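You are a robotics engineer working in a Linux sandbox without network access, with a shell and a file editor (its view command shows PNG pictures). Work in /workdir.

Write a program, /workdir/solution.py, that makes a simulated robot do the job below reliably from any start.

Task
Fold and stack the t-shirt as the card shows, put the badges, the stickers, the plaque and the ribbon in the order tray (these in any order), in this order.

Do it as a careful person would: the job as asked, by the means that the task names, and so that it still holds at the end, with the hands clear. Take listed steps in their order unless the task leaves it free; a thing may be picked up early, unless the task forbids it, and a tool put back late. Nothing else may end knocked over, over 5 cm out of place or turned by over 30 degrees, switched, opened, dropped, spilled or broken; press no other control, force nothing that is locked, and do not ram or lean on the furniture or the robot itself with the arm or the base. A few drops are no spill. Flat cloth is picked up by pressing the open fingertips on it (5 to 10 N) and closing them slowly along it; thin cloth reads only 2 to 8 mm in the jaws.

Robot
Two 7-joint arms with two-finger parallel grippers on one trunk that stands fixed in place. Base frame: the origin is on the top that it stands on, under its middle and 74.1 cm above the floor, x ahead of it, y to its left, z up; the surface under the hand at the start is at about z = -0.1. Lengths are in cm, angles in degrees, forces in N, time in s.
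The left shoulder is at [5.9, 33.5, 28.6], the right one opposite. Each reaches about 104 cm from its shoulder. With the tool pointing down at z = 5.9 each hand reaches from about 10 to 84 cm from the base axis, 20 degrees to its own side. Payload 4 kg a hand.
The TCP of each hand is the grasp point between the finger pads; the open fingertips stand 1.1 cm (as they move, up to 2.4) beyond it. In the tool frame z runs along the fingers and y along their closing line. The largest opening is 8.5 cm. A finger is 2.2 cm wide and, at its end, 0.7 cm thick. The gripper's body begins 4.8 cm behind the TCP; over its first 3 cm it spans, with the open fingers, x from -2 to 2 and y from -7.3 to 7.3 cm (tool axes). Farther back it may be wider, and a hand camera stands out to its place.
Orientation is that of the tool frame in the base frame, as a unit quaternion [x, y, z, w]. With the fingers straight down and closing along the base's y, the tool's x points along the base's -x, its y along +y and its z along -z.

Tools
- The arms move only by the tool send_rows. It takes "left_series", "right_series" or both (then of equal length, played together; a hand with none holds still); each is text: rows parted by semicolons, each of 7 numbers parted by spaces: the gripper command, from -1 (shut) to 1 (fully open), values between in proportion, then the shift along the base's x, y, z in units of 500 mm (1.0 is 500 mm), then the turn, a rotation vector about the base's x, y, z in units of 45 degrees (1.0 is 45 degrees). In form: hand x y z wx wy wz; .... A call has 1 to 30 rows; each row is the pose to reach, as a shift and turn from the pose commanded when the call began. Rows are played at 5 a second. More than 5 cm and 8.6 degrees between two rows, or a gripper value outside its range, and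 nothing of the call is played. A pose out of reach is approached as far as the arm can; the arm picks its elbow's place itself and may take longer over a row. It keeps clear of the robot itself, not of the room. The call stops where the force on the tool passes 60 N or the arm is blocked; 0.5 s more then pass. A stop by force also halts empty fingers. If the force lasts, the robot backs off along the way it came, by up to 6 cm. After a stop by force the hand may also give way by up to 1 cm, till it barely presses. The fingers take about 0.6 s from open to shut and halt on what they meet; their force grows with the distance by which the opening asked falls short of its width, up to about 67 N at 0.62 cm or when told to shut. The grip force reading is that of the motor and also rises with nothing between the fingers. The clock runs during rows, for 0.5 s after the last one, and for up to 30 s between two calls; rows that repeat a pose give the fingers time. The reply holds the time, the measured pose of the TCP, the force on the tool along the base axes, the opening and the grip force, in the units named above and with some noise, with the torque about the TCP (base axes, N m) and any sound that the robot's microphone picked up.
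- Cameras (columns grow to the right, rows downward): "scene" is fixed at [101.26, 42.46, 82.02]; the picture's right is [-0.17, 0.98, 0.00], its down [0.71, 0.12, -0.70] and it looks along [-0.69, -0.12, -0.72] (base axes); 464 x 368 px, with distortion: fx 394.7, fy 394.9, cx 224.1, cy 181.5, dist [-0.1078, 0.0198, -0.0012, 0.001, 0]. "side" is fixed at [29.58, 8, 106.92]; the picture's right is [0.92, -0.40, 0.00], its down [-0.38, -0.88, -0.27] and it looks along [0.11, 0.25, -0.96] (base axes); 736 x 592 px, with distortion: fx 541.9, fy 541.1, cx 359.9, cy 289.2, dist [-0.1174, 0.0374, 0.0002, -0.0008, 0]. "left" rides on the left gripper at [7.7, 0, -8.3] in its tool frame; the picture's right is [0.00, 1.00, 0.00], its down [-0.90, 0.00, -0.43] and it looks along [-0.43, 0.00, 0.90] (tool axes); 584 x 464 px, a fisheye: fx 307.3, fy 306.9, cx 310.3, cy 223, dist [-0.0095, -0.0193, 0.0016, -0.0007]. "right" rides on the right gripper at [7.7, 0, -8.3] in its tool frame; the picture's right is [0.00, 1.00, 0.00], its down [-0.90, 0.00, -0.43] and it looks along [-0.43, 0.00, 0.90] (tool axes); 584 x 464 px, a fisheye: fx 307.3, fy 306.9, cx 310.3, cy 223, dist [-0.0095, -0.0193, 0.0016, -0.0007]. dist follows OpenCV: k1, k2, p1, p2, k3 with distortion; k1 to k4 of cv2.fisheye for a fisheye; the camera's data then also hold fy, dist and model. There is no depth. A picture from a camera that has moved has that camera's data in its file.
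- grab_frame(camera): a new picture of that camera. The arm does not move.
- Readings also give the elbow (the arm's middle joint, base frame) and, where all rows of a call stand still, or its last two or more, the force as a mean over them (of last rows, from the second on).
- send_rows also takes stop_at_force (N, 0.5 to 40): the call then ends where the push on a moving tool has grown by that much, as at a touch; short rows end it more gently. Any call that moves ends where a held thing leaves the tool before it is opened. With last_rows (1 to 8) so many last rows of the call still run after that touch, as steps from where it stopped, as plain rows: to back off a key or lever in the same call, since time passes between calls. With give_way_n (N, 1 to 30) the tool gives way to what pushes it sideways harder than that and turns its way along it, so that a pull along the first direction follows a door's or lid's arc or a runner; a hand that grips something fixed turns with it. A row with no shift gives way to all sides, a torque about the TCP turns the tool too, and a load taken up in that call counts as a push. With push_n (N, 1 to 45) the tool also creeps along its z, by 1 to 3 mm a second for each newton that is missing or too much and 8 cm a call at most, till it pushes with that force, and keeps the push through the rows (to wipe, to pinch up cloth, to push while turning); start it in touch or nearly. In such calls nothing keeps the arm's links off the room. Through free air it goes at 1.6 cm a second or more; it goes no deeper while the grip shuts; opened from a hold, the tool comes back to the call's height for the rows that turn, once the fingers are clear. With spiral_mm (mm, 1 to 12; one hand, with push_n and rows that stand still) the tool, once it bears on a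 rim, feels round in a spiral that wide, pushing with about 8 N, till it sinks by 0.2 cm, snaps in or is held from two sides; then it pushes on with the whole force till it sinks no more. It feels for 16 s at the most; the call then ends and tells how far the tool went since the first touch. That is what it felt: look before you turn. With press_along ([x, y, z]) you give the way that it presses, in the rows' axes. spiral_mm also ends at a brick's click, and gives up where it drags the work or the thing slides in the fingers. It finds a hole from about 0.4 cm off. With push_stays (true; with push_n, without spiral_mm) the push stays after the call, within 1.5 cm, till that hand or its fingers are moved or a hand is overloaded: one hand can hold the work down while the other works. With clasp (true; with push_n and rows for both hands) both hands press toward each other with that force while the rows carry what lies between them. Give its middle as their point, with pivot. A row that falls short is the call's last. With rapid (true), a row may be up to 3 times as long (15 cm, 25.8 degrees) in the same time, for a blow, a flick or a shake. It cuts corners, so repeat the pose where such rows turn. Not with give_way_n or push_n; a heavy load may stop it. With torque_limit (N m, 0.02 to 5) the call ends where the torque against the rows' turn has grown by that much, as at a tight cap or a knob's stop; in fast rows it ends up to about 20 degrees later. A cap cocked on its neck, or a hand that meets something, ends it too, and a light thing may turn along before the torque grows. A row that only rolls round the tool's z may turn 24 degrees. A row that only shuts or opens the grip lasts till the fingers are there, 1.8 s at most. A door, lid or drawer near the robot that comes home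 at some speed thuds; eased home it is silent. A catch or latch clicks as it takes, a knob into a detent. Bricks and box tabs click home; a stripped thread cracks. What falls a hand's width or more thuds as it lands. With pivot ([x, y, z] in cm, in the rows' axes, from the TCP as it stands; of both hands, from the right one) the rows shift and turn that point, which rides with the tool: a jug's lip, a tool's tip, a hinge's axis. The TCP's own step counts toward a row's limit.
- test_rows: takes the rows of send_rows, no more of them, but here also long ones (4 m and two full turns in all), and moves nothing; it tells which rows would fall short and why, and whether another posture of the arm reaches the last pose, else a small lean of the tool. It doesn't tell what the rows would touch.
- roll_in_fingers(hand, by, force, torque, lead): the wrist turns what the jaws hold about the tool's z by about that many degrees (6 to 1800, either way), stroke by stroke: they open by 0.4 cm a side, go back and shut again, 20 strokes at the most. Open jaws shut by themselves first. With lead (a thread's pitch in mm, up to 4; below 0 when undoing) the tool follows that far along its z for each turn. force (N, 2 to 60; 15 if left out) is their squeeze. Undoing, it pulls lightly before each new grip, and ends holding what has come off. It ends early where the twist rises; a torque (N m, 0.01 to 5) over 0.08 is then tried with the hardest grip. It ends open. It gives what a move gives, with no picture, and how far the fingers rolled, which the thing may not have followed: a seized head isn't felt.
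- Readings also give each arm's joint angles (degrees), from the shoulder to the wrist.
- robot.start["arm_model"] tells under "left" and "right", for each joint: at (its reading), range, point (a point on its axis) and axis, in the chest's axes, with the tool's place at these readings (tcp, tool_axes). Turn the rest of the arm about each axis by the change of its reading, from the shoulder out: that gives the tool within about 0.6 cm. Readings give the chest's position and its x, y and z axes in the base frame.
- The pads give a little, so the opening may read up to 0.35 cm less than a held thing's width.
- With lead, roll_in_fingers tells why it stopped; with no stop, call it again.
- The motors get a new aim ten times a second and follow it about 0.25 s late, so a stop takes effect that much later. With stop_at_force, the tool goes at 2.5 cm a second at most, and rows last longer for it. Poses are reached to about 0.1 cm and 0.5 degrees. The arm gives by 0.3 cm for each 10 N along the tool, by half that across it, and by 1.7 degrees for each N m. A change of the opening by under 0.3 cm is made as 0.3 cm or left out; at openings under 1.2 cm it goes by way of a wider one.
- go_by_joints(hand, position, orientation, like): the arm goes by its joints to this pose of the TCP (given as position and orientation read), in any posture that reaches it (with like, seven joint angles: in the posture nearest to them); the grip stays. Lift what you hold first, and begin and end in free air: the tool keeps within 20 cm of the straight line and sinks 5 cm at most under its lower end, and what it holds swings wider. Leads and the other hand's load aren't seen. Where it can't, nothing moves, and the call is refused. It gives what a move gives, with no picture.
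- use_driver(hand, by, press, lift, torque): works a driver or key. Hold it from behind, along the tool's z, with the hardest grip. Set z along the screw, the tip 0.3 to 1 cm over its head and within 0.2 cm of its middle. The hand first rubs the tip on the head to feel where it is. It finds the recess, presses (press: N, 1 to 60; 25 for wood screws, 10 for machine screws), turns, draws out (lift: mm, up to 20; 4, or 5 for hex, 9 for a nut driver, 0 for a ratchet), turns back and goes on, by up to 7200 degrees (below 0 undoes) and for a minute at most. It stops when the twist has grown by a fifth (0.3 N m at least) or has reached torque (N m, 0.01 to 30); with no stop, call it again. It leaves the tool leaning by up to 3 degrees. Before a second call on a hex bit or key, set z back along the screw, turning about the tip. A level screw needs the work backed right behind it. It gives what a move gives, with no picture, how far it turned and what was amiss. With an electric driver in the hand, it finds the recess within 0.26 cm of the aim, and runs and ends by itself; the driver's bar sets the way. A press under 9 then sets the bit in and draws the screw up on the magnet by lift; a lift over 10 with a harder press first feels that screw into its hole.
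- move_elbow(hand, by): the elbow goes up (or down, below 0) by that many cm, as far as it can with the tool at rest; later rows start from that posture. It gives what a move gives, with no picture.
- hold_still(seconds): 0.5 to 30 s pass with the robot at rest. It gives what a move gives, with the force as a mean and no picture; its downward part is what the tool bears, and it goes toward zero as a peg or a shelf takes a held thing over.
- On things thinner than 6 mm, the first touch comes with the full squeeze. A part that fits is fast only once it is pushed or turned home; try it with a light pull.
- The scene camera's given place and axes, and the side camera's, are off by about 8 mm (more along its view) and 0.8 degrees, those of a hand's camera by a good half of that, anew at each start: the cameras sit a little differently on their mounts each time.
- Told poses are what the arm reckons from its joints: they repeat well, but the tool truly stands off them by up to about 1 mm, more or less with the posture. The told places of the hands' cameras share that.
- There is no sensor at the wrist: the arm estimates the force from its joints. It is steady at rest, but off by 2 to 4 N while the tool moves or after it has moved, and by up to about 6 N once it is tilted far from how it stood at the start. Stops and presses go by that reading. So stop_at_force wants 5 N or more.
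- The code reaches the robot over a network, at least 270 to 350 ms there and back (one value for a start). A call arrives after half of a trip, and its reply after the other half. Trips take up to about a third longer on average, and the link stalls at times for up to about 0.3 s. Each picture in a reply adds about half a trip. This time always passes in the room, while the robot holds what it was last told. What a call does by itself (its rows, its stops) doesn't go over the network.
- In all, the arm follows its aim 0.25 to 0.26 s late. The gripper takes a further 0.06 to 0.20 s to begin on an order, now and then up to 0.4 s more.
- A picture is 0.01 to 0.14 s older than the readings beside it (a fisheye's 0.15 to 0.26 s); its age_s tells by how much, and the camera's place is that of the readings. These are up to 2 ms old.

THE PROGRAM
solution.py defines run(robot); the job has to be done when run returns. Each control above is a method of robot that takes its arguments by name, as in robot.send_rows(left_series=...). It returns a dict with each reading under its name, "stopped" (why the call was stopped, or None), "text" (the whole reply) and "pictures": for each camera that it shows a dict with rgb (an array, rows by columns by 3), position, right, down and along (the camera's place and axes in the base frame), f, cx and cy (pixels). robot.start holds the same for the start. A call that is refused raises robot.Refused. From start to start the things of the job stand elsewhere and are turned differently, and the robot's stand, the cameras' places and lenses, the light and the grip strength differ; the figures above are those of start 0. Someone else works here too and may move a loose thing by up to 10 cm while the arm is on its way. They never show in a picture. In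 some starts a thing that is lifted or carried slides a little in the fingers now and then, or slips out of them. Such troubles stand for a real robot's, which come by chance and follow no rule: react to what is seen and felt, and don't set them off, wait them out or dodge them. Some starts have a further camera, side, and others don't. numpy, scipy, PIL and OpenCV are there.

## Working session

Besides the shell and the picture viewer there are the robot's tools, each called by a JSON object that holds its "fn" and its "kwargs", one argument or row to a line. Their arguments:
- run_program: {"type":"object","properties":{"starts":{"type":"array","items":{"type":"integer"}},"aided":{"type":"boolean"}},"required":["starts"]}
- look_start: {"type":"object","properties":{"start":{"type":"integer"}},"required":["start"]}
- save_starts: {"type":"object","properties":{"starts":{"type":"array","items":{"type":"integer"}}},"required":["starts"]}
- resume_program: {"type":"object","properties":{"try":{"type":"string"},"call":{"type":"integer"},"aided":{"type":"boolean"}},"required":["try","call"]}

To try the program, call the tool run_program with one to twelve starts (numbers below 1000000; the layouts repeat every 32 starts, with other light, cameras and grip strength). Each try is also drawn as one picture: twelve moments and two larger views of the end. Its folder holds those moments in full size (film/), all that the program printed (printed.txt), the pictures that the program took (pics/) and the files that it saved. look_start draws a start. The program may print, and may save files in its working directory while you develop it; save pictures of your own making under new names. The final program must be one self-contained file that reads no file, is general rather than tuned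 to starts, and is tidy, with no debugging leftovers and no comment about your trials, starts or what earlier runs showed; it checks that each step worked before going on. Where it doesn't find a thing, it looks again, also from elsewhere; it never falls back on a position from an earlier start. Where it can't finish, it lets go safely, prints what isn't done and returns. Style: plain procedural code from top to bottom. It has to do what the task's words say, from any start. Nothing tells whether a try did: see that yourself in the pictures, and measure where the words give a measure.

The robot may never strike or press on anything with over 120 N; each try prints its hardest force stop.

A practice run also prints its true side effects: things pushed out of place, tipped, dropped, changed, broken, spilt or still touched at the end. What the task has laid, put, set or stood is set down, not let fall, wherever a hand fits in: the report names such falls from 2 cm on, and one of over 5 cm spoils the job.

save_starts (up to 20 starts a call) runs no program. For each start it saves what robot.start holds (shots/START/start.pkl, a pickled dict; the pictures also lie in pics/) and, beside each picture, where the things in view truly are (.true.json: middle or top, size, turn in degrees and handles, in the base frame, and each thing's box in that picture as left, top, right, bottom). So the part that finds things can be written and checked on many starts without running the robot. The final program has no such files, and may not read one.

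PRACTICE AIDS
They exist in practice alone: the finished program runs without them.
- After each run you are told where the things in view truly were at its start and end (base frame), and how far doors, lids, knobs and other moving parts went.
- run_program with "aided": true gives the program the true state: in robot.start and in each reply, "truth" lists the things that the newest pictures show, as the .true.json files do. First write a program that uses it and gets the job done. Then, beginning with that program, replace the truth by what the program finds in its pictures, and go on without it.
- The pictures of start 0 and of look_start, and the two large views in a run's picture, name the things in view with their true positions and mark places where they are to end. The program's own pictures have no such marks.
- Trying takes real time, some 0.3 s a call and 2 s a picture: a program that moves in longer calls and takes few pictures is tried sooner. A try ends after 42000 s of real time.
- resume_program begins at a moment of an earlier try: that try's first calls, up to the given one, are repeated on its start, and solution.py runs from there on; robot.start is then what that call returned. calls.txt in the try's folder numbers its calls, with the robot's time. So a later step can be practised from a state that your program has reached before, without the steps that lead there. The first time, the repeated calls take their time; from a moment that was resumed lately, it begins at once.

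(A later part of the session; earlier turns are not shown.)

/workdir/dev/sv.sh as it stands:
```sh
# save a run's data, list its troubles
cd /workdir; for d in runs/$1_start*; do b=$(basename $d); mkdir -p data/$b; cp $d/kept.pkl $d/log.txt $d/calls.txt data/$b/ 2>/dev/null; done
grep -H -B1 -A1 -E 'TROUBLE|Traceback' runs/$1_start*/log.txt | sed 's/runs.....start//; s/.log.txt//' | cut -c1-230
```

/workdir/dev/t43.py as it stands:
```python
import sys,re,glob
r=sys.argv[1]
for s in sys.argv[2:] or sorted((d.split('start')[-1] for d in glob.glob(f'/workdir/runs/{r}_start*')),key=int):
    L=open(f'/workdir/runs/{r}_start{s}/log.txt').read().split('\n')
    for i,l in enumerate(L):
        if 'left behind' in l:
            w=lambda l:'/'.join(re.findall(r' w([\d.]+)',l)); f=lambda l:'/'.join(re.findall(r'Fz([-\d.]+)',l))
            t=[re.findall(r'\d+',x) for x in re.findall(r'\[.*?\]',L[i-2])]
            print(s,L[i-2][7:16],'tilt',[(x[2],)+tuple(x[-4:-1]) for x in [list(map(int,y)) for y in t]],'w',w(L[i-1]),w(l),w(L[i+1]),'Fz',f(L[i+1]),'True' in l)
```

{"fn": "run_program", "kwargs": {
  "starts": [68,89,82,459,76,41,60,45,32,40,385,71],
  "aided": true
}}

```text
start 68: the program ran to its end; ended at 903 s after 342 calls; force stops 0; side effects: none; picture: runs/027_start68/film.png
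truly, at the start (base frame, cm): green t-shirt middle [25.9, -9.2, 3.0], its own corners (two of the hem, then the upper outer ends) [[19.2, -13.4, 0.0], [25.2, -9.2, 0.0], [35.0, -15.5, -0.1], [17.4, -5.1, -0.1]], the middle of its top edge [34.4, -7.2, 0.3], 20% lying open; badges middle [39.7, -28.0, 1.2], turned 68.0 degrees; order tray top [55.4, -17.9, 0.2], turned -34.0 degrees; stickers middle [47.0, -34.1, 1.5], turned -37.0 degrees; plaque middle [56.1, -37.3, 0.8], turned -30.0 degrees; ribbon middle [53.3, -51.1, 1.1], turned 151.0 degrees; folded green t-shirt middle [36.1, -48.9, 2.8]; folded green t-shirt middle [35.9, -48.0, 0.8]; order tray middle [55.4, -17.9, 1.3], turned -34.0 degrees
truly, at the end (base frame, cm): green t-shirt middle [35.2, -48.4, 4.5], its own corners (two of the hem, then the upper outer ends) [[38.9, -39.0, 4.5], [45.1, -44.4, 4.4], [34.4, -49.1, 4.6], [33.0, -46.4, 4.1]], the middle of its top edge [43.3, -39.9, 4.0], 29% lying open; badges middle [58.6, -23.9, 1.6], turned 56.0 degrees; order tray top [55.6, -17.9, 0.2], turned -34.0 degrees; stickers middle [62.5, -18.2, 1.9], turned -25.0 degrees; plaque middle [53.1, -19.7, 1.2], turned -34.0 degrees; ribbon middle [56.1, -15.0, 1.5], turned 177.0 degrees; order tray middle [55.6, -17.9, 1.3], turned -34.0 degrees; folded green t-shirt middle [36.2, -48.7, 2.5]; folded green t-shirt middle [35.9, -47.9, 0.7]

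start 89: the program ran to its end; ended at 863 s after 334 calls; force stops 0; side effects: none; picture: runs/027_start89/film.png
truly, at the start (base frame, cm): green t-shirt middle [30.9, -13.2, 2.7], its own corners (two of the hem, then the upper outer ends) [[23.2, -15.0, -0.4], [30.2, -13.0, -0.4], [37.4, -22.2, -0.4], [24.3, -6.6, -0.4]], the middle of its top edge [39.6, -14.1, 0.0], 21% lying open; badges middle [25.4, -42.5, 0.9], turned -7.0 degrees; order tray top [44.2, -52.2, -0.1], turned -115.0 degrees; stickers middle [25.1, -51.6, 1.2], turned -90.0 degrees; plaque middle [24.6, -58.0, 0.5], turned -2.0 degrees; ribbon middle [22.5, -67.1, 0.8], turned -120.0 degrees; folded green t-shirt middle [6.8, -52.7, 2.5]; folded green t-shirt middle [7.3, -52.1, 0.5]; order tray middle [44.2, -52.2, 1.1], turned -115.0 degrees
truly, at the end (base frame, cm): green t-shirt middle [5.8, -52.4, 4.3], its own corners (two of the hem, then the upper outer ends) [[16.5, -50.3, 4.2], [15.4, -53.6, 4.8], [4.8, -52.7, 3.7], [4.8, -51.5, 4.4]], the middle of its top edge [15.2, -53.2, 5.4], 26% lying open; badges middle [39.7, -56.5, 1.3], turned -114.0 degrees; order tray top [44.3, -52.2, -0.1], turned -115.0 degrees; stickers middle [45.4, -58.5, 1.6], turned -10.0 degrees; plaque middle [43.1, -49.2, 0.9], turned 65.0 degrees; ribbon middle [47.9, -51.7, 1.2], turned -85.0 degrees; order tray middle [44.3, -52.2, 1.1], turned -115.0 degrees

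start 82: the program ran to its end; ended at 907 s after 352 calls; force stops 0; side effects: none; picture: runs/027_start82/film.png
truly, at the start (base frame, cm): green t-shirt middle [26.5, -27.5, 2.8], its own corners (two of the hem, then the upper outer ends) [[18.6, -28.1, -0.2], [25.8, -27.2, -0.2], [31.6, -37.3, -0.3], [20.9, -19.9, -0.3]], the middle of its top edge [34.9, -29.6, 0.2], 20% lying open; badges middle [28.6, -56.7, 1.0], turned -3.0 degrees; order tray top [43.7, -60.9, 0.0], turned -86.0 degrees; stickers middle [20.1, -53.4, 1.2], turned -105.0 degrees; plaque middle [27.0, -70.4, 0.7], turned -1.0 degrees; ribbon middle [28.1, -64.5, 0.9], turned -100.0 degrees; folded green t-shirt middle [2.7, -61.3, 2.6]; folded green t-shirt middle [3.3, -60.7, 0.6]; order tray middle [43.7, -60.9, 1.1], turned -86.0 degrees
truly, at the end (base frame, cm): green t-shirt middle [2.1, -61.3, 4.3], its own corners (two of the hem, then the upper outer ends) [[12.2, -57.5, 4.6], [11.2, -62.6, 5.2], [2.8, -57.1, 4.2], [2.1, -63.0, 4.2]], the middle of its top edge [12.3, -60.9, 4.4], 26% lying open; badges middle [42.0, -66.8, 1.4], turned 4.0 degrees; order tray top [43.7, -61.0, 0.0], turned -86.0 degrees; stickers middle [42.0, -60.6, 1.5], turned -50.0 degrees; plaque middle [46.1, -55.5, 1.0], turned 4.0 degrees; ribbon middle [47.7, -62.3, 1.3], turned -156.0 degrees; order tray middle [43.7, -61.0, 1.1], turned -86.0 degrees

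start 459: the program ran to its end; ended at 789 s after 308 calls; force stops 0; side effects: none; picture: runs/027_start459/film.png
truly, at the start (base frame, cm): green t-shirt middle [29.7, -10.0, 3.2], its own corners (two of the hem, then the upper outer ends) [[22.7, -13.8, 0.1], [28.9, -10.0, 0.1], [38.3, -16.9, 0.1], [21.5, -5.4, 0.1]], the middle of its top edge [38.2, -8.6, 0.5], 20% lying open; badges middle [31.2, -39.1, 1.4], turned 3.0 degrees; order tray top [49.3, -44.0, 0.4], turned -87.0 degrees; stickers middle [35.2, -47.8, 1.5], turned -79.0 degrees; plaque middle [33.4, -57.1, 1.0], turned -25.0 degrees; ribbon middle [23.8, -64.1, 1.3], turned -82.0 degrees; folded green t-shirt middle [13.1, -50.8, 3.0]; folded green t-shirt middle [13.5, -50.1, 1.0]
truly, at the end (base frame, cm): green t-shirt middle [11.0, -51.2, 4.7], its own corners (two of the hem, then the upper outer ends) [[21.6, -49.7, 4.9], [20.7, -54.1, 4.8], [12.1, -52.5, 4.6], [9.9, -52.9, 5.4]], the middle of its top edge [21.2, -52.5, 5.2], 26% lying open; badges middle [46.7, -50.2, 1.8], turned 3.0 degrees; order tray top [49.4, -44.0, 0.4], turned -87.0 degrees; stickers middle [54.3, -49.7, 1.9], turned -75.0 degrees; plaque middle [45.9, -43.2, 1.3], turned 2.0 degrees; ribbon middle [53.4, -42.2, 1.7], turned -78.0 degrees; order tray middle [49.4, -44.0, 1.4], turned -87.0 degrees; folded green t-shirt middle [13.0, -50.8, 2.6]; folded green t-shirt middle [13.5, -50.1, 0.9]

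start 76: the program ran to its end; ended at 842 s after 326 calls; force stops 0; side effects: none; picture: runs/027_start76/film.png
truly, at the start (base frame, cm): green t-shirt middle [22.8, -1.8, 3.1], its own corners (two of the hem, then the upper outer ends) [[19.9, -9.1, 0.0], [22.2, -2.2, 0.0], [33.8, -1.5, 0.0], [13.5, -3.5, 0.0]], the middle of its top edge [28.4, 4.9, 0.4], 21% lying open; badges middle [38.5, -28.8, 1.3], turned 27.0 degrees; order tray top [62.2, -22.7, 0.3], turned -27.0 degrees; stickers middle [45.2, -32.1, 1.4], turned -40.0 degrees; plaque middle [49.6, -40.9, 0.8], turned 48.0 degrees; ribbon middle [54.4, -46.5, 1.2], turned -69.0 degrees; folded green t-shirt middle [34.2, -50.9, 2.9]; folded green t-shirt middle [34.1, -50.1, 0.9]
truly, at the end (base frame, cm): green t-shirt middle [34.0, -50.4, 4.6], its own corners (two of the hem, then the upper outer ends) [[38.2, -41.8, 4.7], [41.4, -46.6, 5.0], [32.7, -49.4, 4.5], [38.1, -51.4, 4.5]], the middle of its top edge [42.2, -42.6, 4.0], 28% lying open; badges middle [65.3, -27.6, 1.7], turned -27.0 degrees; order tray top [62.2, -22.7, 0.3], turned -27.0 degrees; stickers middle [67.7, -22.0, 1.8], turned -37.0 degrees; plaque middle [58.0, -24.3, 1.2], turned 63.0 degrees; ribbon middle [61.2, -18.2, 1.6], turned -67.0 degrees; order tray middle [62.2, -22.7, 1.3], turned -27.0 degrees

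start 41: the program ran to its end; ended at 973 s after 391 calls; force stops 0; side effects: none; picture: runs/027_start41/film.png
truly, at the start (base frame, cm): green t-shirt middle [18.6, -3.4, 3.0], its own corners (two of the hem, then the upper outer ends) [[14.1, -9.9, 0.0], [17.9, -3.7, 0.0], [29.4, -5.6, -0.1], [9.2, -3.0, -0.1]], the middle of its top edge [25.6, 1.8, 0.3], 21% lying open; badges middle [39.7, -29.8, 1.2], turned 23.0 degrees; order tray top [53.8, -18.9, 0.2], turned -26.0 degrees; stickers middle [44.0, -36.6, 1.5], turned -54.0 degrees; plaque middle [50.6, -41.1, 0.9], turned 39.0 degrees; ribbon middle [55.3, -47.6, 1.1], turned -51.0 degrees; folded green t-shirt middle [28.2, -47.9, 2.8]; folded green t-shirt middle [28.1, -47.0, 0.8]; order tray middle [53.8, -18.9, 1.4], turned -26.0 degrees
truly, at the end (base frame, cm): green t-shirt middle [27.4, -49.1, 4.6], its own corners (two of the hem, then the upper outer ends) [[31.8, -39.3, 4.8], [36.0, -43.3, 4.7], [26.8, -45.6, 4.2], [31.0, -50.3, 4.6]], the middle of its top edge [34.5, -40.6, 4.6], 27% lying open; badges middle [59.0, -23.5, 1.6], turned -27.0 degrees; order tray top [54.2, -19.3, 0.2], turned -27.0 degrees; stickers middle [52.5, -19.7, 1.9], turned -56.0 degrees; plaque middle [60.6, -18.0, 1.3], turned -26.0 degrees; ribbon middle [48.8, -14.5, 1.5], turned -110.0 degrees; order tray middle [54.2, -19.3, 1.4], turned -27.0 degrees

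start 60: the program ran to its end; ended at 959 s after 383 calls; force stops 0; side effects: none; picture: runs/027_start60/film.png
truly, at the start (base frame, cm): green t-shirt middle [15.8, -13.0, 2.3], its own corners (two of the hem, then the upper outer ends) [[9.0, -17.0, -0.7], [15.0, -13.0, -0.7], [24.7, -19.5, -0.8], [7.4, -8.6, -0.8]], the middle of its top edge [24.3, -11.2, -0.4], 21% lying open; badges middle [34.0, -32.7, 0.6], turned 49.0 degrees; order tray top [52.4, -27.7, -0.5], turned -25.0 degrees; stickers middle [39.3, -38.0, 0.7], turned -56.0 degrees; plaque middle [45.2, -45.8, 0.2], turned 42.0 degrees; ribbon middle [49.3, -50.1, 0.4], turned -44.0 degrees; folded green t-shirt middle [24.4, -50.1, 2.1]; folded green t-shirt middle [24.4, -49.3, 0.1]; order tray middle [52.4, -27.7, 0.5], turned -25.0 degrees
truly, at the end (base frame, cm): green t-shirt middle [23.4, -53.5, 4.1], its own corners (two of the hem, then the upper outer ends) [[13.9, -49.8, 3.5], [33.4, -47.4, 3.3], [24.3, -52.1, 4.3], [22.2, -52.5, 4.0]], the middle of its top edge [30.7, -43.0, 3.3], 28% lying open; badges middle [53.2, -25.6, 1.0], turned 65.0 degrees; order tray top [52.4, -27.8, -0.5], turned -25.0 degrees; stickers middle [56.9, -31.9, 1.0], turned -59.0 degrees; plaque middle [47.6, -23.7, 0.6], turned -25.0 degrees; ribbon middle [47.6, -29.9, 0.8], turned -99.0 degrees; order tray middle [52.4, -27.8, 0.5], turned -25.0 degrees; folded green t-shirt middle [24.4, -50.2, 1.8]; folded green t-shirt middle [24.4, -49.3, 0.0]

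start 45: the program ran to its end; ended at 851 s after 337 calls; force stops 0; side effects: none; picture: runs/027_start45/film.png
truly, at the start (base frame, cm): green t-shirt middle [20.7, -1.1, 2.8], its own corners (two of the hem, then the upper outer ends) [[16.3, -7.7, -0.2], [20.0, -1.4, -0.2], [31.6, -3.1, -0.2], [11.3, -0.9, -0.2]], the middle of its top edge [27.6, 4.2, 0.2], 20% lying open; badges middle [38.2, -28.9, 1.1], turned 48.0 degrees; order tray top [59.6, -29.9, 0.1], turned -42.0 degrees; stickers middle [42.5, -36.8, 1.3], turned -50.0 degrees; plaque middle [49.9, -40.8, 0.7], turned 39.0 degrees; ribbon middle [54.2, -45.9, 1.1], turned 102.0 degrees; folded green t-shirt middle [29.9, -47.2, 2.7]; folded green t-shirt middle [29.8, -46.3, 0.7]; order tray middle [59.6, -29.9, 1.1], turned -42.0 degrees
truly, at the end (base frame, cm): green t-shirt middle [29.1, -47.7, 4.4], its own corners (two of the hem, then the upper outer ends) [[33.3, -37.0, 4.7], [38.8, -43.9, 4.9], [28.3, -46.7, 3.9], [29.0, -48.7, 5.4]], the middle of its top edge [36.6, -40.8, 4.8], 27% lying open; badges middle [61.5, -35.6, 1.4], turned 48.0 degrees; order tray top [59.6, -29.9, 0.1], turned -42.0 degrees; stickers middle [66.0, -30.0, 1.7], turned -49.0 degrees; plaque middle [55.9, -31.3, 1.1], turned 47.0 degrees; ribbon middle [59.5, -26.0, 1.5], turned 105.0 degrees; order tray middle [59.6, -29.9, 1.1], turned -42.0 degrees; folded green t-shirt middle [29.9, -47.1, 2.4]; folded green t-shirt middle [29.8, -46.3, 0.6]

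start 32: the program ran to its end; ended at 976 s after 400 calls; force stops 0; side effects: none; picture: runs/027_start32/film.png
truly, at the start (base frame, cm): green t-shirt middle [19.3, 19.2, 3.1], its own corners (two of the hem, then the upper outer ends) [[25.7, 14.5, 0.1], [19.6, 18.5, 0.1], [21.8, 30.0, 0.0], [18.6, 9.8, 0.0]], the middle of its top edge [14.3, 26.3, 0.4], 21% lying open; badges middle [38.5, 32.8, 1.2], turned 133.0 degrees; order tray top [33.2, 52.4, 0.4], turned 56.0 degrees; stickers middle [63.5, 36.4, 1.7], turned 133.0 degrees; plaque middle [49.9, 39.4, 0.9], turned 130.0 degrees; ribbon middle [60.0, 41.8, 1.2], turned -51.0 degrees; order tray middle [33.2, 52.4, 1.5], turned 56.0 degrees; folded green t-shirt middle [57.1, 21.8, 2.9]; folded green t-shirt middle [56.2, 21.8, 0.9]
truly, at the end (base frame, cm): green t-shirt middle [57.4, 21.0, 4.7], its own corners (two of the hem, then the upper outer ends) [[48.2, 25.9, 4.9], [54.8, 30.2, 4.7], [56.2, 19.4, 4.8], [60.0, 25.5, 4.5]], the middle of its top edge [50.0, 29.3, 4.5], 27% lying open; badges middle [38.9, 56.4, 1.7], turned 56.0 degrees; order tray top [33.2, 52.4, 0.4], turned 56.0 degrees; stickers middle [33.5, 58.9, 2.1], turned 144.0 degrees; plaque middle [34.6, 49.8, 1.3], turned 146.0 degrees; ribbon middle [29.0, 53.4, 1.6], turned -40.0 degrees; order tray middle [33.2, 52.4, 1.5], turned 56.0 degrees

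start 40: the program ran to its end; ended at 843 s after 337 calls; force stops 0; side effects: none; picture: runs/027_start40/film.png
truly, at the start (base frame, cm): green t-shirt middle [32.3, -27.6, 2.9], its own corners (two of the hem, then the upper outer ends) [[26.9, -33.5, -0.1], [31.6, -27.9, -0.1], [42.7, -31.2, -0.2], [23.0, -26.0, -0.2]], the middle of its top edge [39.9, -23.4, 0.2], 21% lying open; badges middle [44.8, -44.6, 1.1], turned 49.0 degrees; order tray top [63.1, -39.7, 0.1], turned -49.0 degrees; stickers middle [54.4, -52.2, 1.4], turned -47.0 degrees; plaque middle [59.9, -57.9, 0.8], turned 62.0 degrees; ribbon middle [50.3, -73.7, 1.0], turned -45.0 degrees; folded green t-shirt middle [36.4, -62.3, 2.7]; folded green t-shirt middle [36.3, -61.5, 0.7]; order tray middle [63.1, -39.7, 1.3], turned -49.0 degrees
truly, at the end (base frame, cm): green t-shirt middle [35.7, -62.2, 4.5], its own corners (two of the hem, then the upper outer ends) [[40.5, -53.6, 4.7], [44.3, -57.5, 4.8], [35.4, -58.1, 4.1], [39.9, -63.3, 4.4]], the middle of its top edge [43.8, -55.0, 4.2], 27% lying open; badges middle [65.1, -46.6, 1.5], turned 131.0 degrees; order tray top [63.1, -39.7, 0.1], turned -49.0 degrees; stickers middle [69.3, -41.6, 1.8], turned -5.0 degrees; plaque middle [59.8, -40.6, 1.2], turned 41.0 degrees; ribbon middle [64.5, -35.9, 1.5], turned 10.0 degrees; order tray middle [63.1, -39.7, 1.3], turned -49.0 degrees; folded green t-shirt middle [36.3, -62.4, 2.4]; folded green t-shirt middle [36.3, -61.5, 0.6]

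start 385: the program ran to its end; ended at 966 s after 394 calls; force stops 0; side effects: badge box broken; picture: runs/027_start385/film.png
truly, at the start (base frame, cm): green t-shirt middle [29.1, -14.9, 3.2], its own corners (two of the hem, then the upper outer ends) [[26.0, -22.3, 0.1], [28.5, -15.4, 0.1], [40.1, -14.8, 0.1], [19.8, -16.5, 0.1]], the middle of its top edge [34.8, -8.4, 0.5], 21% lying open; badges middle [42.7, -36.7, 1.5], turned 37.0 degrees; order tray top [61.4, -33.7, 0.4], turned -43.0 degrees; stickers middle [48.5, -40.5, 1.7], turned -39.0 degrees; plaque middle [52.6, -46.8, 1.1], turned 67.0 degrees; ribbon middle [59.6, -53.2, 1.3], turned -172.0 degrees; folded green t-shirt middle [33.5, -53.8, 3.0]; folded green t-shirt middle [33.3, -53.0, 1.0]; order tray middle [61.4, -33.7, 1.5], turned -43.0 degrees
truly, at the end (base frame, cm): green t-shirt middle [33.4, -53.9, 4.6], its own corners (two of the hem, then the upper outer ends) [[35.7, -44.2, 4.7], [41.6, -48.3, 4.9], [32.8, -55.5, 4.1], [35.9, -54.6, 5.1]], the middle of its top edge [41.0, -45.5, 4.2], 27% lying open; badges middle [64.2, -33.3, 1.9], turned 47.0 degrees; order tray top [61.4, -33.7, 0.4], turned -43.0 degrees; stickers middle [65.6, -40.0, 2.1], turned -37.0 degrees; plaque middle [56.0, -32.5, 1.5], turned 47.0 degrees; ribbon middle [59.7, -27.1, 1.7], turned -125.0 degrees; order tray middle [61.4, -33.7, 1.5], turned -43.0 degrees; folded green t-shirt middle [33.5, -53.8, 2.6]; folded green t-shirt middle [33.3, -52.9, 0.9]

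start 71: the program ran to its end; ended at 1057 s after 402 calls; force stops 0; side effects: none; picture: runs/027_start71/film.png
truly, at the start (base frame, cm): green t-shirt middle [25.5, -11.7, 2.9], its own corners (two of the hem, then the upper outer ends) [[20.2, -17.5, -0.1], [24.8, -11.9, -0.1], [35.9, -15.2, -0.2], [16.2, -10.0, -0.2]], the middle of its top edge [33.1, -7.4, 0.2], 21% lying open; badges middle [35.8, -33.5, 1.1], turned 44.0 degrees; order tray top [52.6, -26.4, 0.1], turned -24.0 degrees; stickers middle [42.6, -39.3, 1.2], turned -34.0 degrees; plaque middle [46.1, -45.0, 0.8], turned 40.0 degrees; ribbon middle [44.5, -58.1, 1.0], turned 173.0 degrees; folded green t-shirt middle [29.3, -52.4, 2.7]; folded green t-shirt middle [29.3, -51.5, 0.7]; order tray middle [52.6, -26.4, 1.1], turned -24.0 degrees
truly, at the end (base frame, cm): green t-shirt middle [27.1, -54.1, 4.2], its own corners (two of the hem, then the upper outer ends) [[31.7, -48.0, 4.2], [35.3, -49.5, 4.5], [27.7, -55.8, 3.8], [25.3, -49.2, 4.1]], the middle of its top edge [35.3, -46.3, 3.9], 27% lying open; badges middle [56.5, -31.2, 1.5], turned 66.0 degrees; order tray top [52.6, -26.4, 0.1], turned -24.0 degrees; stickers middle [59.3, -24.7, 1.6], turned -78.0 degrees; plaque middle [50.6, -28.6, 1.1], turned -24.0 degrees; ribbon middle [51.9, -23.3, 1.4], turned 119.0 degrees; order tray middle [52.6, -26.4, 1.1], turned -24.0 degrees; folded green t-shirt middle [29.5, -52.3, 2.3]; folded green t-shirt middle [29.4, -51.5, 0.6]
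```

```bash
cd /workdir/dev; export OMP_NUM_THREADS=1; bash sv.sh 027; python3 ev.py 027 | cut -c1-130; for d in ../runs/027_*; do echo "${d##*start}: $(grep '^   off' $d/log.txt | tr -d '\n') $(tail -1 $d/log.txt | cut -c1-30)"; done; python3 t43.py 027; grep -A22 '^badges' ../runs/027_start385/log.txt | cut -c1-160
```

```text
32-   grip 2.37 2.41 0.1
32:[2513s t=694.5] TROUBLE the fingers missed the badges l: [38.5 32.7  0.3] Fz-0.2 w2.41 g0.1 r: [ 49.3 -22.9  21.5] Fz-0.9 w8.53 g0.1 
32-[  3.7  33.4   4.4 129.3  -7.8  17.7  55.2] [ 13.6  21.9   1.1  92.   -0.6  66.  -88.7] []
--
385-   grip 4.21 4.28 0.0
385:[2284s t=687.4] TROUBLE stopped in row 4 (right hand): the held thing left the tool; the commanded pose is now the measured one l: [33.3 -2.1 21.4] Fz-0.1 w8.52 g0.1 r: [ 42.6 -36.7   0.4] Fz1.7 w4.16 g0.2 stopped in row 4 (ri
385-[ 52.1  21.9   0.3  92.1  -0.2  65.9 120.2] [  -3.8   35.7    2.8  121.5   -3.7   22.8 -133.6] []
--
385-   grip 3.96 4.04 1.1
385:[2339s t=754.0] TROUBLE stopped in row 4 (right hand): the held thing left the tool; the commanded pose is now the measured one l: [33.3 -2.1 22.4] Fz-0.1 w8.52 g0.1 r: [ 42.6 -36.7   0.4] Fz1.3 w3.96 g0.7 stopped in row 4 (ri
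385-[ 52.   21.4   0.1  91.   -0.1  67.5 120.2] [ -5.3  35.8   1.1 121.4  -2.   22.8  45.1] []
--
40-   grip 4.10 4.12 0.0
40:[2565s t=757.4] TROUBLE stopped in row 4 (right hand): the held thing left the tool; the commanded pose is now the measured one l: [33.3 -2.2 21.5] Fz1.7 w8.52 g0.0 r: [ 50.3 -73.7   0.1] Fz1.4 w4.08 g3.2 stopped in row 4 (righ
40-[ 52.2  21.9   0.1  92.2   0.1  65.8 119.9] [-43.2  56.   -1.   70.4   0.9  53.7  87. ] []
--
41-badges right cost 0.1 [ 39.8 -29.9  -0.2] [7.2 4.9 4.9 7.1]
41:[2563s t=665.7] TROUBLE the fingers missed the badges l: [34.4 19.  22.9] Fz-0.1 w8.52 g0.1 r: [ 39.8 -29.8   1.8] Fz3.4 w7.16 g0.3 stopped in row 1 (right hand): the force on the tool changed by as muc
41-[  26.9    5.     1.2  112.    -0.4   63.  -119.2] [  2.1  32.2  -3.8 126.    4.7  22.   13.1] []
--
71-   grip 4.21 4.25 1.8
71:[2921s t=848.2] TROUBLE stopped in row 4 (right hand): the held thing left the tool; the commanded pose is now the measured one l: [40.5  4.9 21.5] Fz-2.0 w8.47 g0.1 r: [ 42.7 -39.3   0.1] Fz0.2 w4.16 g6.5 stopped in row 4 (rig
71-[  39.4   22.     0.6   92.    -0.3   66.  -119.7] [-11.9  36.5  -2.7 120.6   4.1  23.  -69.2] []
--
82-plaque right cost 0.0 [ 27.1 -70.4  -0.4] [6.2 3.7 3.7 5.9]
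82:[2937s t=814.0] TROUBLE the plaque has been moved l: [49.3 22.8 21.5] Fz-1.8 w8.51 g0.0 r: [ 27.2 -70.4   7.9] Fz1.2 w8.48 g0.0 
82-[13.3 21.8  0.3 92.3 -0.1 65.7 20.8] [ -59.7   31.3    1.5  106.7   -1.5   42.  -117.7] []
32 corners (0.7,-9.1) (0.4,8.4) (19.7,8.9) (20.2,-8.4) neck (21.2,0.5) hem (20.1,-3.2) (18.5,4.5) top 6.8 | pile (-0.3,-6.7) (-0.5
40 corners (0.6,8.3) (20.0,9.4) (20.8,-9.3) (1.3,-10.2) neck (21.3,0.2) hem (20.0,-3.1) (19.9,2.3) top 6.5 | pile (-0.4,7.4) (19.7
41 corners (-0.2,-8.4) (0.8,10.5) (20.0,8.7) (19.7,-8.6) neck (20.5,-0.4) hem (19.6,-3.3) (19.7,2.5) top 6.6 | pile (-0.4,-6.7) (-
45 corners (0.7,-8.6) (0.1,8.6) (19.9,9.8) (21.0,-9.6) neck (20.0,0.7) hem (20.4,-4.4) (19.3,4.4) top 6.7 | pile (-0.5,-6.6) (-0.6
60 corners (0.7,-6.7) (0.7,11.5) (19.8,9.2) (18.1,-9.2) neck (20.4,0.1) hem (4.0,-7.7) (19.0,5.0) top 8.4 | pile (-0.3,-6.6) (-0.5
68 corners (0.6,8.3) (19.9,8.9) (22.1,-8.6) (2.4,-11.1) neck (22.3,0.6) hem (20.4,-3.5) (19.8,4.7) top 6.5 | pile (-0.6,-6.6) (-0.
71 corners (-1.5,-8.8) (-1.2,8.7) (19.2,7.7) (18.6,-8.7) neck (19.3,-0.3) hem (15.5,-1.5) (17.1,2.1) top 6.2 | pile (-0.6,-6.7) (-
76 corners (0.2,7.7) (20.0,9.7) (22.5,-8.6) (2.9,-11.0) neck (22.4,0.5) hem (20.4,-3.0) (18.9,2.6) top 6.6 | pile (-0.4,-6.8) (-0.
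82 corners (-0.0,-8.6) (1.3,9.8) (21.0,7.9) (20.1,-9.8) neck (20.4,-0.2) hem (20.3,-3.6) (19.3,1.5) top 6.7 | pile (-0.4,-6.8) (-0
89 corners (-0.5,7.2) (19.8,8.9) (21.8,-8.2) (1.9,-10.0) neck (19.2,1.1) hem (20.7,-1.7) (19.4,1.5) top 7.1 | pile (-0.5,-6.7) (-0
385 corners (1.7,-9.5) (1.2,9.1) (20.6,9.3) (20.2,-9.3) neck (22.2,1.3) hem (20.0,-3.7) (20.3,3.4) top 6.9 | pile (-0.3,-6.4) (-0.
459 corners (-2.5,6.1) (16.9,10.7) (21.2,-6.2) (1.3,-9.9) neck (18.7,2.9) hem (19.4,0.2) (17.9,4.4) top 7.0 | pile (-0.5,-6.7) (-0
32:    off [-0.6 -0.1]   off [ 0.5 -0.2] The t-shirt is on its pile and
385:    off [0.4 0.5]   off [1.4 0.3] The t-shirt is on its pile and
40:    off [ 0.5 -0.2]   off [ 0.7 -0.2] The t-shirt is on its pile and
41:    off [-0.3  0.5]   off [-0.4  0.8] The t-shirt is on its pile and
45:    off [-0.1 -0.2]   off [-0.2 -0.3] The t-shirt is on its pile and
459:    off [ 8.2 -0.6]   off [-1.6  0.7] Not done: stacking it neatly
60:    off [0.2 1.1]   off [-0.1  1.3] Not done: stacking it neatly
68:    off [-0.3 -0.6]   off [ 1.5 -0.9] Not done: stacking it neatly
71:    off [ 0.1 -0.5]   off [ 2.5 -0.7]   off [-0.9 -0.4] The t-shirt is on its pile and
76:    off [-0.4  0.1]   off [ 1.8 -0.5] The t-shirt is on its pile and
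82:    off [2.4 0.6]   off [0.3 0.3] The t-shirt is on its pile and
89:    off [ 8.9 -0.5]   off [-0.6  0.1] The t-shirt is on its pile and
32 cost 0.8  tilt [(18, 26, 29, 26), (18, 42, 42, 38)] w 0.72/0.81 0.72/0.75 0.72/0.75 Fz 0.2/1.4 False
40 cost 2.8  tilt [(18, 50, 49, 45), (18, 45, 48, 45)] w 0.76/0.8 0.72/0.8 0.72/0.76 Fz 1.1/0.6 False
41 cost 2.6  tilt [(18, 58, 55, 50), (20, 37, 41, 38)] w 0.64/0.72 0.64/0.72 0.6/0.68 Fz 3.8/0.4 False
45 cost 1.4  tilt [(18, 35, 35, 32), (18, 43, 45, 40)] w 0.68/0.68 0.68/0.68 0.64/0.64 Fz 2.9/-0.7 False
60 cost 2.6  tilt [(18, 54, 47, 48), (20, 38, 44, 37)] w 0.53/0.53 0.53/0.53 0.33/0.49 Fz -2.2/-2.1 False
68 cost 2.2  tilt [(19, 54, 47, 48), (20, 38, 44, 36)] w 0.59/0.67 0.59/0.67 0.53/0.64 Fz 0.6/3.3 False
71 cost 2.4  tilt [(19, 54, 47, 48), (20, 41, 46, 40)] w 0.73/0.68 0.68/0.68 0.68/0.64 Fz -2.2/-2.2 False
76 cost 2.1  tilt [(19, 57, 52, 50), (20, 39, 43, 38)] w 0.79/0.72 0.76/0.72 0.72/0.68 Fz 1.5/-0.3 False
82 cost 6.4  tilt [(18, 48, 48, 43), (19, 41, 44, 42)] w 0.61/0.8 0.61/0.77  Fz  False
89 cost 19.8 tilt [(17, 37, 37, 34), (21, 46, 49, 45)] w 0.52/0.52 0.52/0.52 0.52/0.48 Fz 0.3/0.2 False
385 cost 1.6  tilt [(17, 42, 41, 43), (19, 42, 46, 39)] w 0.81/0.85 0.75/0.85 0.75/0.81 Fz 0.2/2.0 False
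459 cost 15.5 tilt [(18, 30, 29, 26), (18, 46, 47, 45)] w 0.76/0.72 0.72/0.72 0.68/0.68 Fz 1.2/-1.5 False
badges right cost 0.0 [ 42.6 -36.7  -0. ] [7.1 4.8 4.8 7. ]
   grip 4.76 4.72 0.1
   grip 4.71 4.72 0.0
   grip 4.66 4.64 0.1
   grip 4.61 4.64 0.1
   grip 4.56 4.52 0.1
   grip 4.51 4.52 0.0
   grip 4.46 4.52 0.1
   grip 4.41 4.45 0.0
   grip 4.36 4.45 0.0
   grip 4.31 4.32 0.1
   grip 4.26 4.28 0.8
   grip 4.21 4.28 0.0
[2284s t=687.4] TROUBLE stopped in row 4 (right hand): the held thing left the tool; the commanded pose is now the measured one l: [33.3 -2.1 21.4] Fz-0.1 w8.52
[ 52.1  21.9   0.3  92.1  -0.2  65.9 120.2] [  -3.8   35.7    2.8  121.5   -3.7   22.8 -133.6] []
move < wrapped < grip_gently < put_in_tray < fill_tray
Trying again: stopped in row 4 (right hand): the held thing left the tool; the commanded pose is now the measured one
badges right cost 0.1 [ 42.6 -36.7  -0. ] [7.1 4.6 4.6 6.8]
   grip 4.56 4.52 0.0
   grip 4.51 4.52 0.0
   grip 4.46 4.45 0.0
   grip 4.41 4.45 0.0
   grip 4.36 4.32 0.1
   grip 4.31 4.32 0.0
   grip 4.26 4.24 0.1
   grip 4.21 4.24 0.0
   grip 4.16 4.12 0.1
   grip 4.11 4.12 0.0
   grip 4.06 4.04 0.3
   grip 4.01 4.04 0.4
   grip 3.96 4.04 1.1
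[2339s t=754.0] TROUBLE stopped in row 4 (right hand): the held thing left the tool; the commanded pose is now the measured one l: [33.3 -2.1 22.4] Fz-0.1 w8.52
[ 52.   21.4   0.1  91.   -0.1  67.5 120.2] [ -5.3  35.8   1.1 121.4  -2.   22.8  45.1] []
move < wrapped < grip_gently < put_in_tray < fill_tray
Trying again: stopped in row 4 (right hand): the held thing left the tool; the commanded pose is now the measured one
badges right cost 0.1 [ 42.6 -36.7  -0. ] [7.1 4.4 4.4 6.6]
   grip 4.44 4.45 0.0
   grip 4.39 4.45 0.0
   grip 4.34 4.32 0.1
   grip 4.29 4.32 0.1
   grip 4.24 4.24 0.0
   grip 4.19 4.24 0.1
   grip 4.14 4.12 0.0
   grip 4.09 4.12 0.0
   grip 4.04 4.04 0.4
   grip 3.99 4.04 0.0
   grip 3.94 3.96 0.5
   grip 3.89 3.96 0.8
   grip 3.84 3.96 1.7
[2406s t=832.8] lower l: [33.3 -2.1 23.4] Fz0.5 w8.52 g0.1 r: [ 64.1 -33.4   0.6] Fz0.0 w3.93 g1.6 stopped in row 15 (right hand): the force on the tool changed
plaque right cost 0.0 [ 52.5 -46.8  -0. ] [6.3 3.8 3.8 6. ]
   grip 3.79 3.8 0.4
   grip 3.64 3.72 2.0
   grip 3.48 3.72 17.6
[2453s t=882.2] lower l: [33.3 -2.1 23.4] Fz0.4 w8.52 g0.0 r: [ 55.9 -32.6   0.8] Fz1.2 w3.72 g17.8 stopped in row 15 (right hand): the force on the tool change
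ribbon right cost 0.0 [ 59.6 -53.3  -0. ] [4.7 4.7 4.8 7. ]
   grip 4.80 4.84 0.1
   grip 4.64 4.64 0.1
```

View /workdir/dev/a.png

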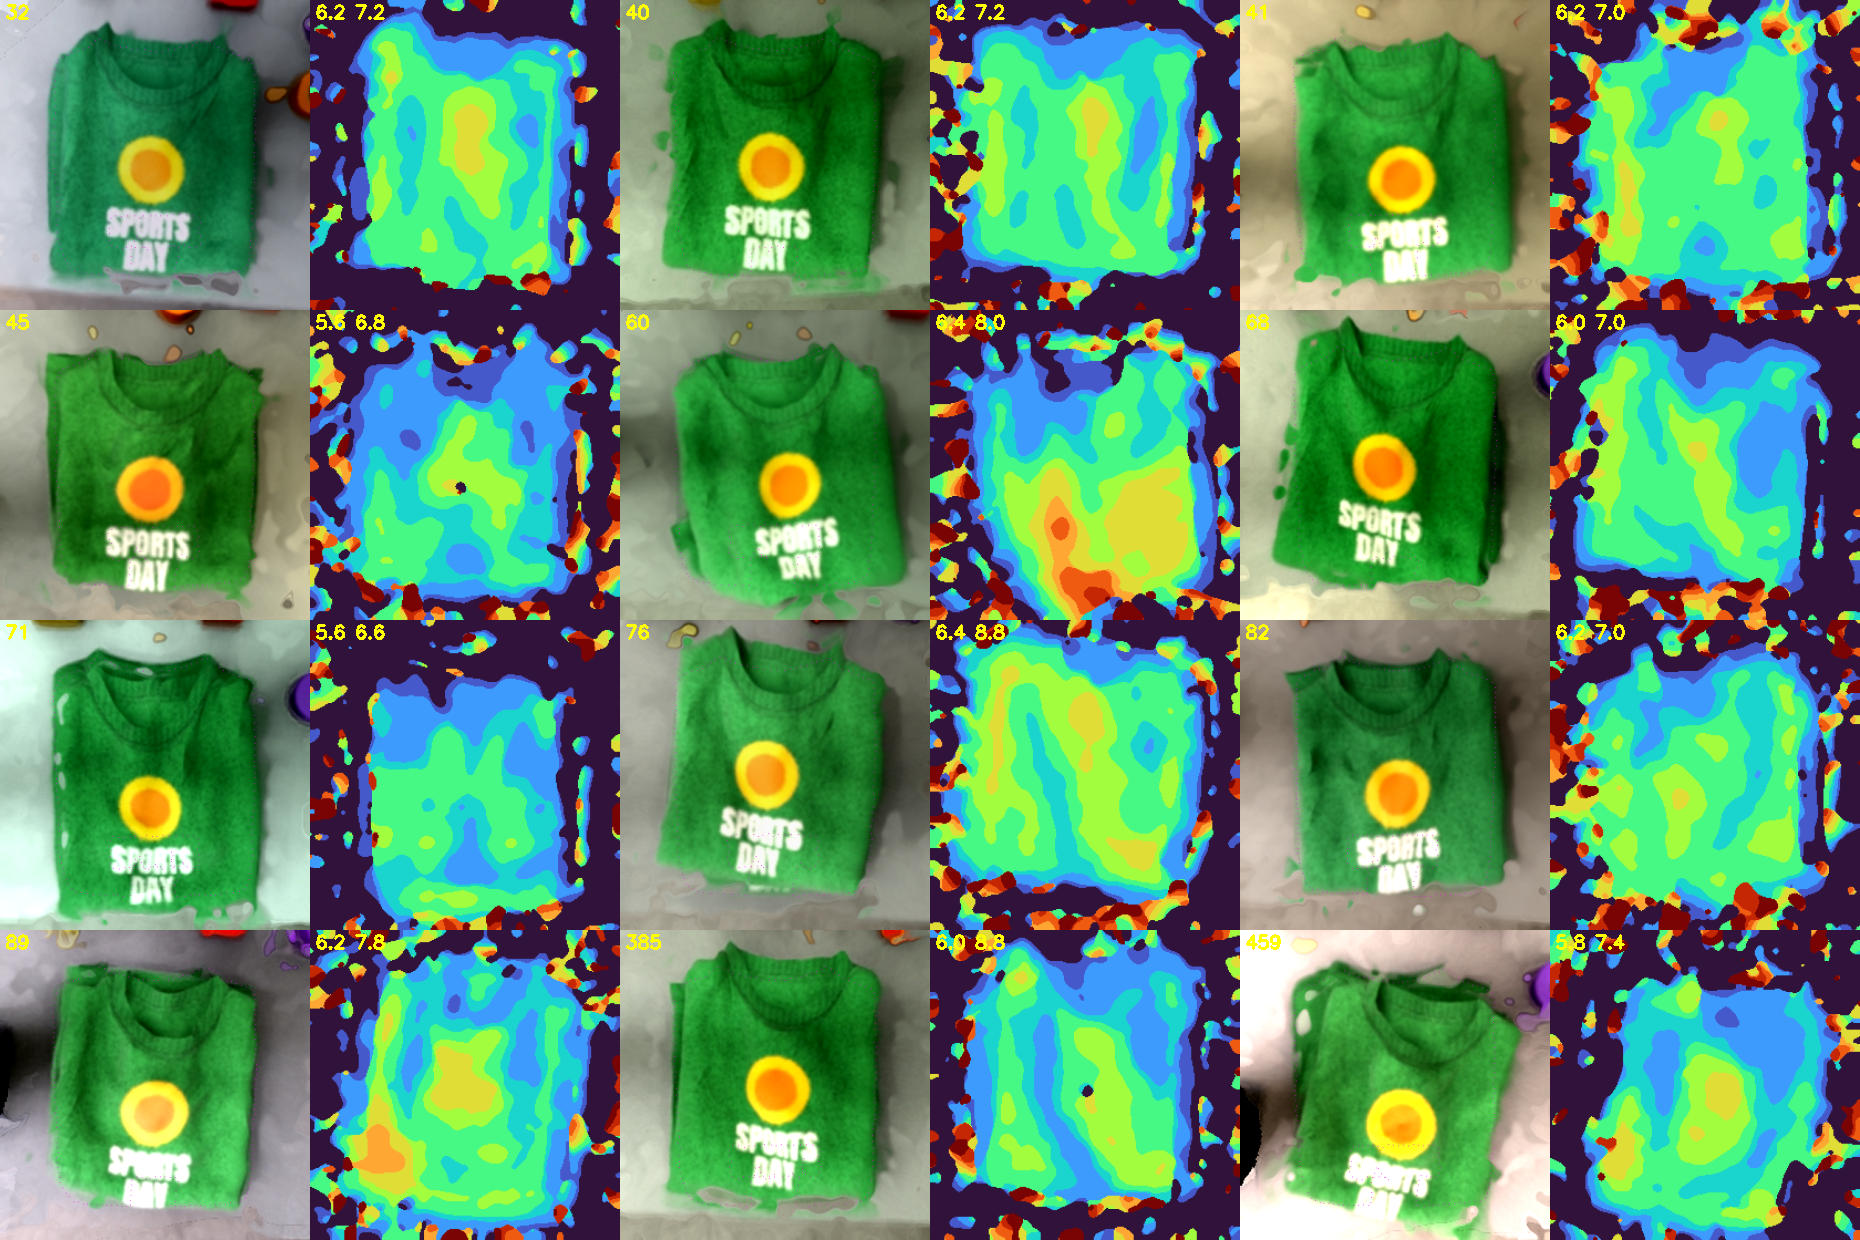

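```bash
cd /workdir/dev; export OMP_NUM_THREADS=1; cat ev.py
```

```text
# ev.py run [starts]: close-ups + height maps of the finished stack, with the pile's outline; truth in the pile's frame
__name__='x'; exec(open('st.py').read()); import re,ast
r=sys.argv[1]; SS=sys.argv[2:] or sorted((d.split('start')[-1] for d in glob.glob(f'/workdir/runs/{r}_start*')),key=int); ims=[];L=[]
for s in SS:
    try: k=[k for k in kept(r,s) if k['tag']=='end'][-1]
    except Exception: continue
    f=k['way']; fold=k['at']+11*f; A=np.array([f,right_of(f),UP]); use(k)
    pile=kept(r,s)[0]['things']['pile']
    H,im=heights(k,fold+11*f,f,half=14,zs=np.arange(2,10,.2))
    im=cv2.resize(im,(420,420),interpolation=cv2.INTER_CUBIC); c=np.median(im[140:280,120:150,1]); im=np.clip((im*(130/c)-50)*1.6,0,255).astype('uint8')
    for p in ((pile-fold)@A.T)[::3]: cv2.circle(im,(int((p[1]+14)*15),int((25-p[0])*15)),0,(255,0,255),-1)
    c=H[50:240,60:220]; ims+=[im,hpic(H,4,9)]; L+=[s,'%.1f %.1f'%(np.median(c),np.percentile(c,99.5))]
    m=re.findall(r"\] end.*\n\s+truth (.*)",open(f'/workdir/runs/{r}_start{s}/log.txt').read())
    if m:
        t=ast.literal_eval(m[-1]); P=load(int(s)%32)[1].get('pileT')
        fm=lambda pts:' '.join('(%.1f,%.1f)'%tuple(p[:2]) for p in (np.array(pts)-fold)@A.T)
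        print(s,'corners',fm(t['corners']),'neck',fm([t['neck']]),'hem',fm(t['own_corners'][:2]),'top %.1f'%(t['top_z']-room['table']),'| pile',P and fm(P['corners']),P and '%.1f'%(P['top_z']-room['table']))
cv2.imwrite('a.png',montage(ims,6,310,L))
```

```bash
cd /workdir/dev; export OMP_NUM_THREADS=1; sed -i "s/=='end'\]\[-1\]/=='end'][I]/; s/m\[-1\]/m[I]/; s/import re,ast/import re,ast,os; I=int(os.environ.get('I',-1))/; s/,'| pile',P and.*$/)/; s/montage(ims,6,310,L)/montage(ims,8,220,L)/" ev.py; I=0 python3 ev.py 027
```

```text
32 corners (-0.3,-8.6) (0.2,8.9) (19.9,8.2) (19.8,-8.3) neck (20.2,-0.2) hem (19.9,-3.1) (18.4,4.4) top 7.8
40 corners (1.4,8.5) (20.2,8.7) (19.6,-9.5) (1.0,-9.9) neck (21.2,-0.4) hem (20.2,-3.6) (20.1,2.2) top 7.8
41 corners (-0.0,-8.4) (1.0,10.4) (20.0,8.5) (19.6,-8.8) neck (20.4,-0.6) hem (19.7,-3.4) (19.7,2.5) top 8.3
45 corners (1.1,-8.7) (0.3,8.6) (19.9,9.7) (21.1,-9.6) neck (19.8,0.6) hem (20.5,-4.4) (19.3,4.5) top 7.3
60 corners (1.0,-6.6) (0.7,10.7) (19.7,8.7) (18.9,-8.8) neck (20.6,0.4) hem (4.5,-7.7) (19.4,4.8) top 9.9
68 corners (0.4,-10.0) (-0.0,8.7) (18.9,8.5) (19.3,-9.4) neck (21.0,-0.4) hem (19.5,-4.0) (19.7,4.3) top 7.9
71 corners (-0.1,-8.3) (0.5,9.3) (19.9,8.1) (18.7,-9.1) neck (20.7,-0.2) hem (18.0,-1.5) (19.3,2.3) top 8.3
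76 corners (-0.2,-8.8) (0.1,9.6) (20.4,8.7) (19.6,-9.6) neck (20.4,-0.8) hem (19.0,-3.7) (18.5,2.3) top 7.4
82 corners (3.0,-8.8) (4.1,10.0) (23.7,7.0) (22.8,-9.4) neck (23.0,-0.1) hem (23.2,-3.7) (22.2,1.1) top 8.5
89 corners (9.8,-10.5) (9.5,7.2) (29.0,6.8) (28.9,-9.7) neck (28.6,-1.2) hem (28.8,-3.8) (27.8,-0.5) top 8.2
385 corners (0.7,-8.8) (1.4,9.6) (20.8,8.7) (19.9,-9.2) neck (21.6,0.6) hem (19.8,-3.8) (20.4,3.2) top 7.3
459 corners (7.0,6.1) (26.0,8.5) (28.3,-6.8) (9.1,-10.4) neck (26.8,0.4) hem (26.8,-1.8) (26.1,2.4) top 7.8
```

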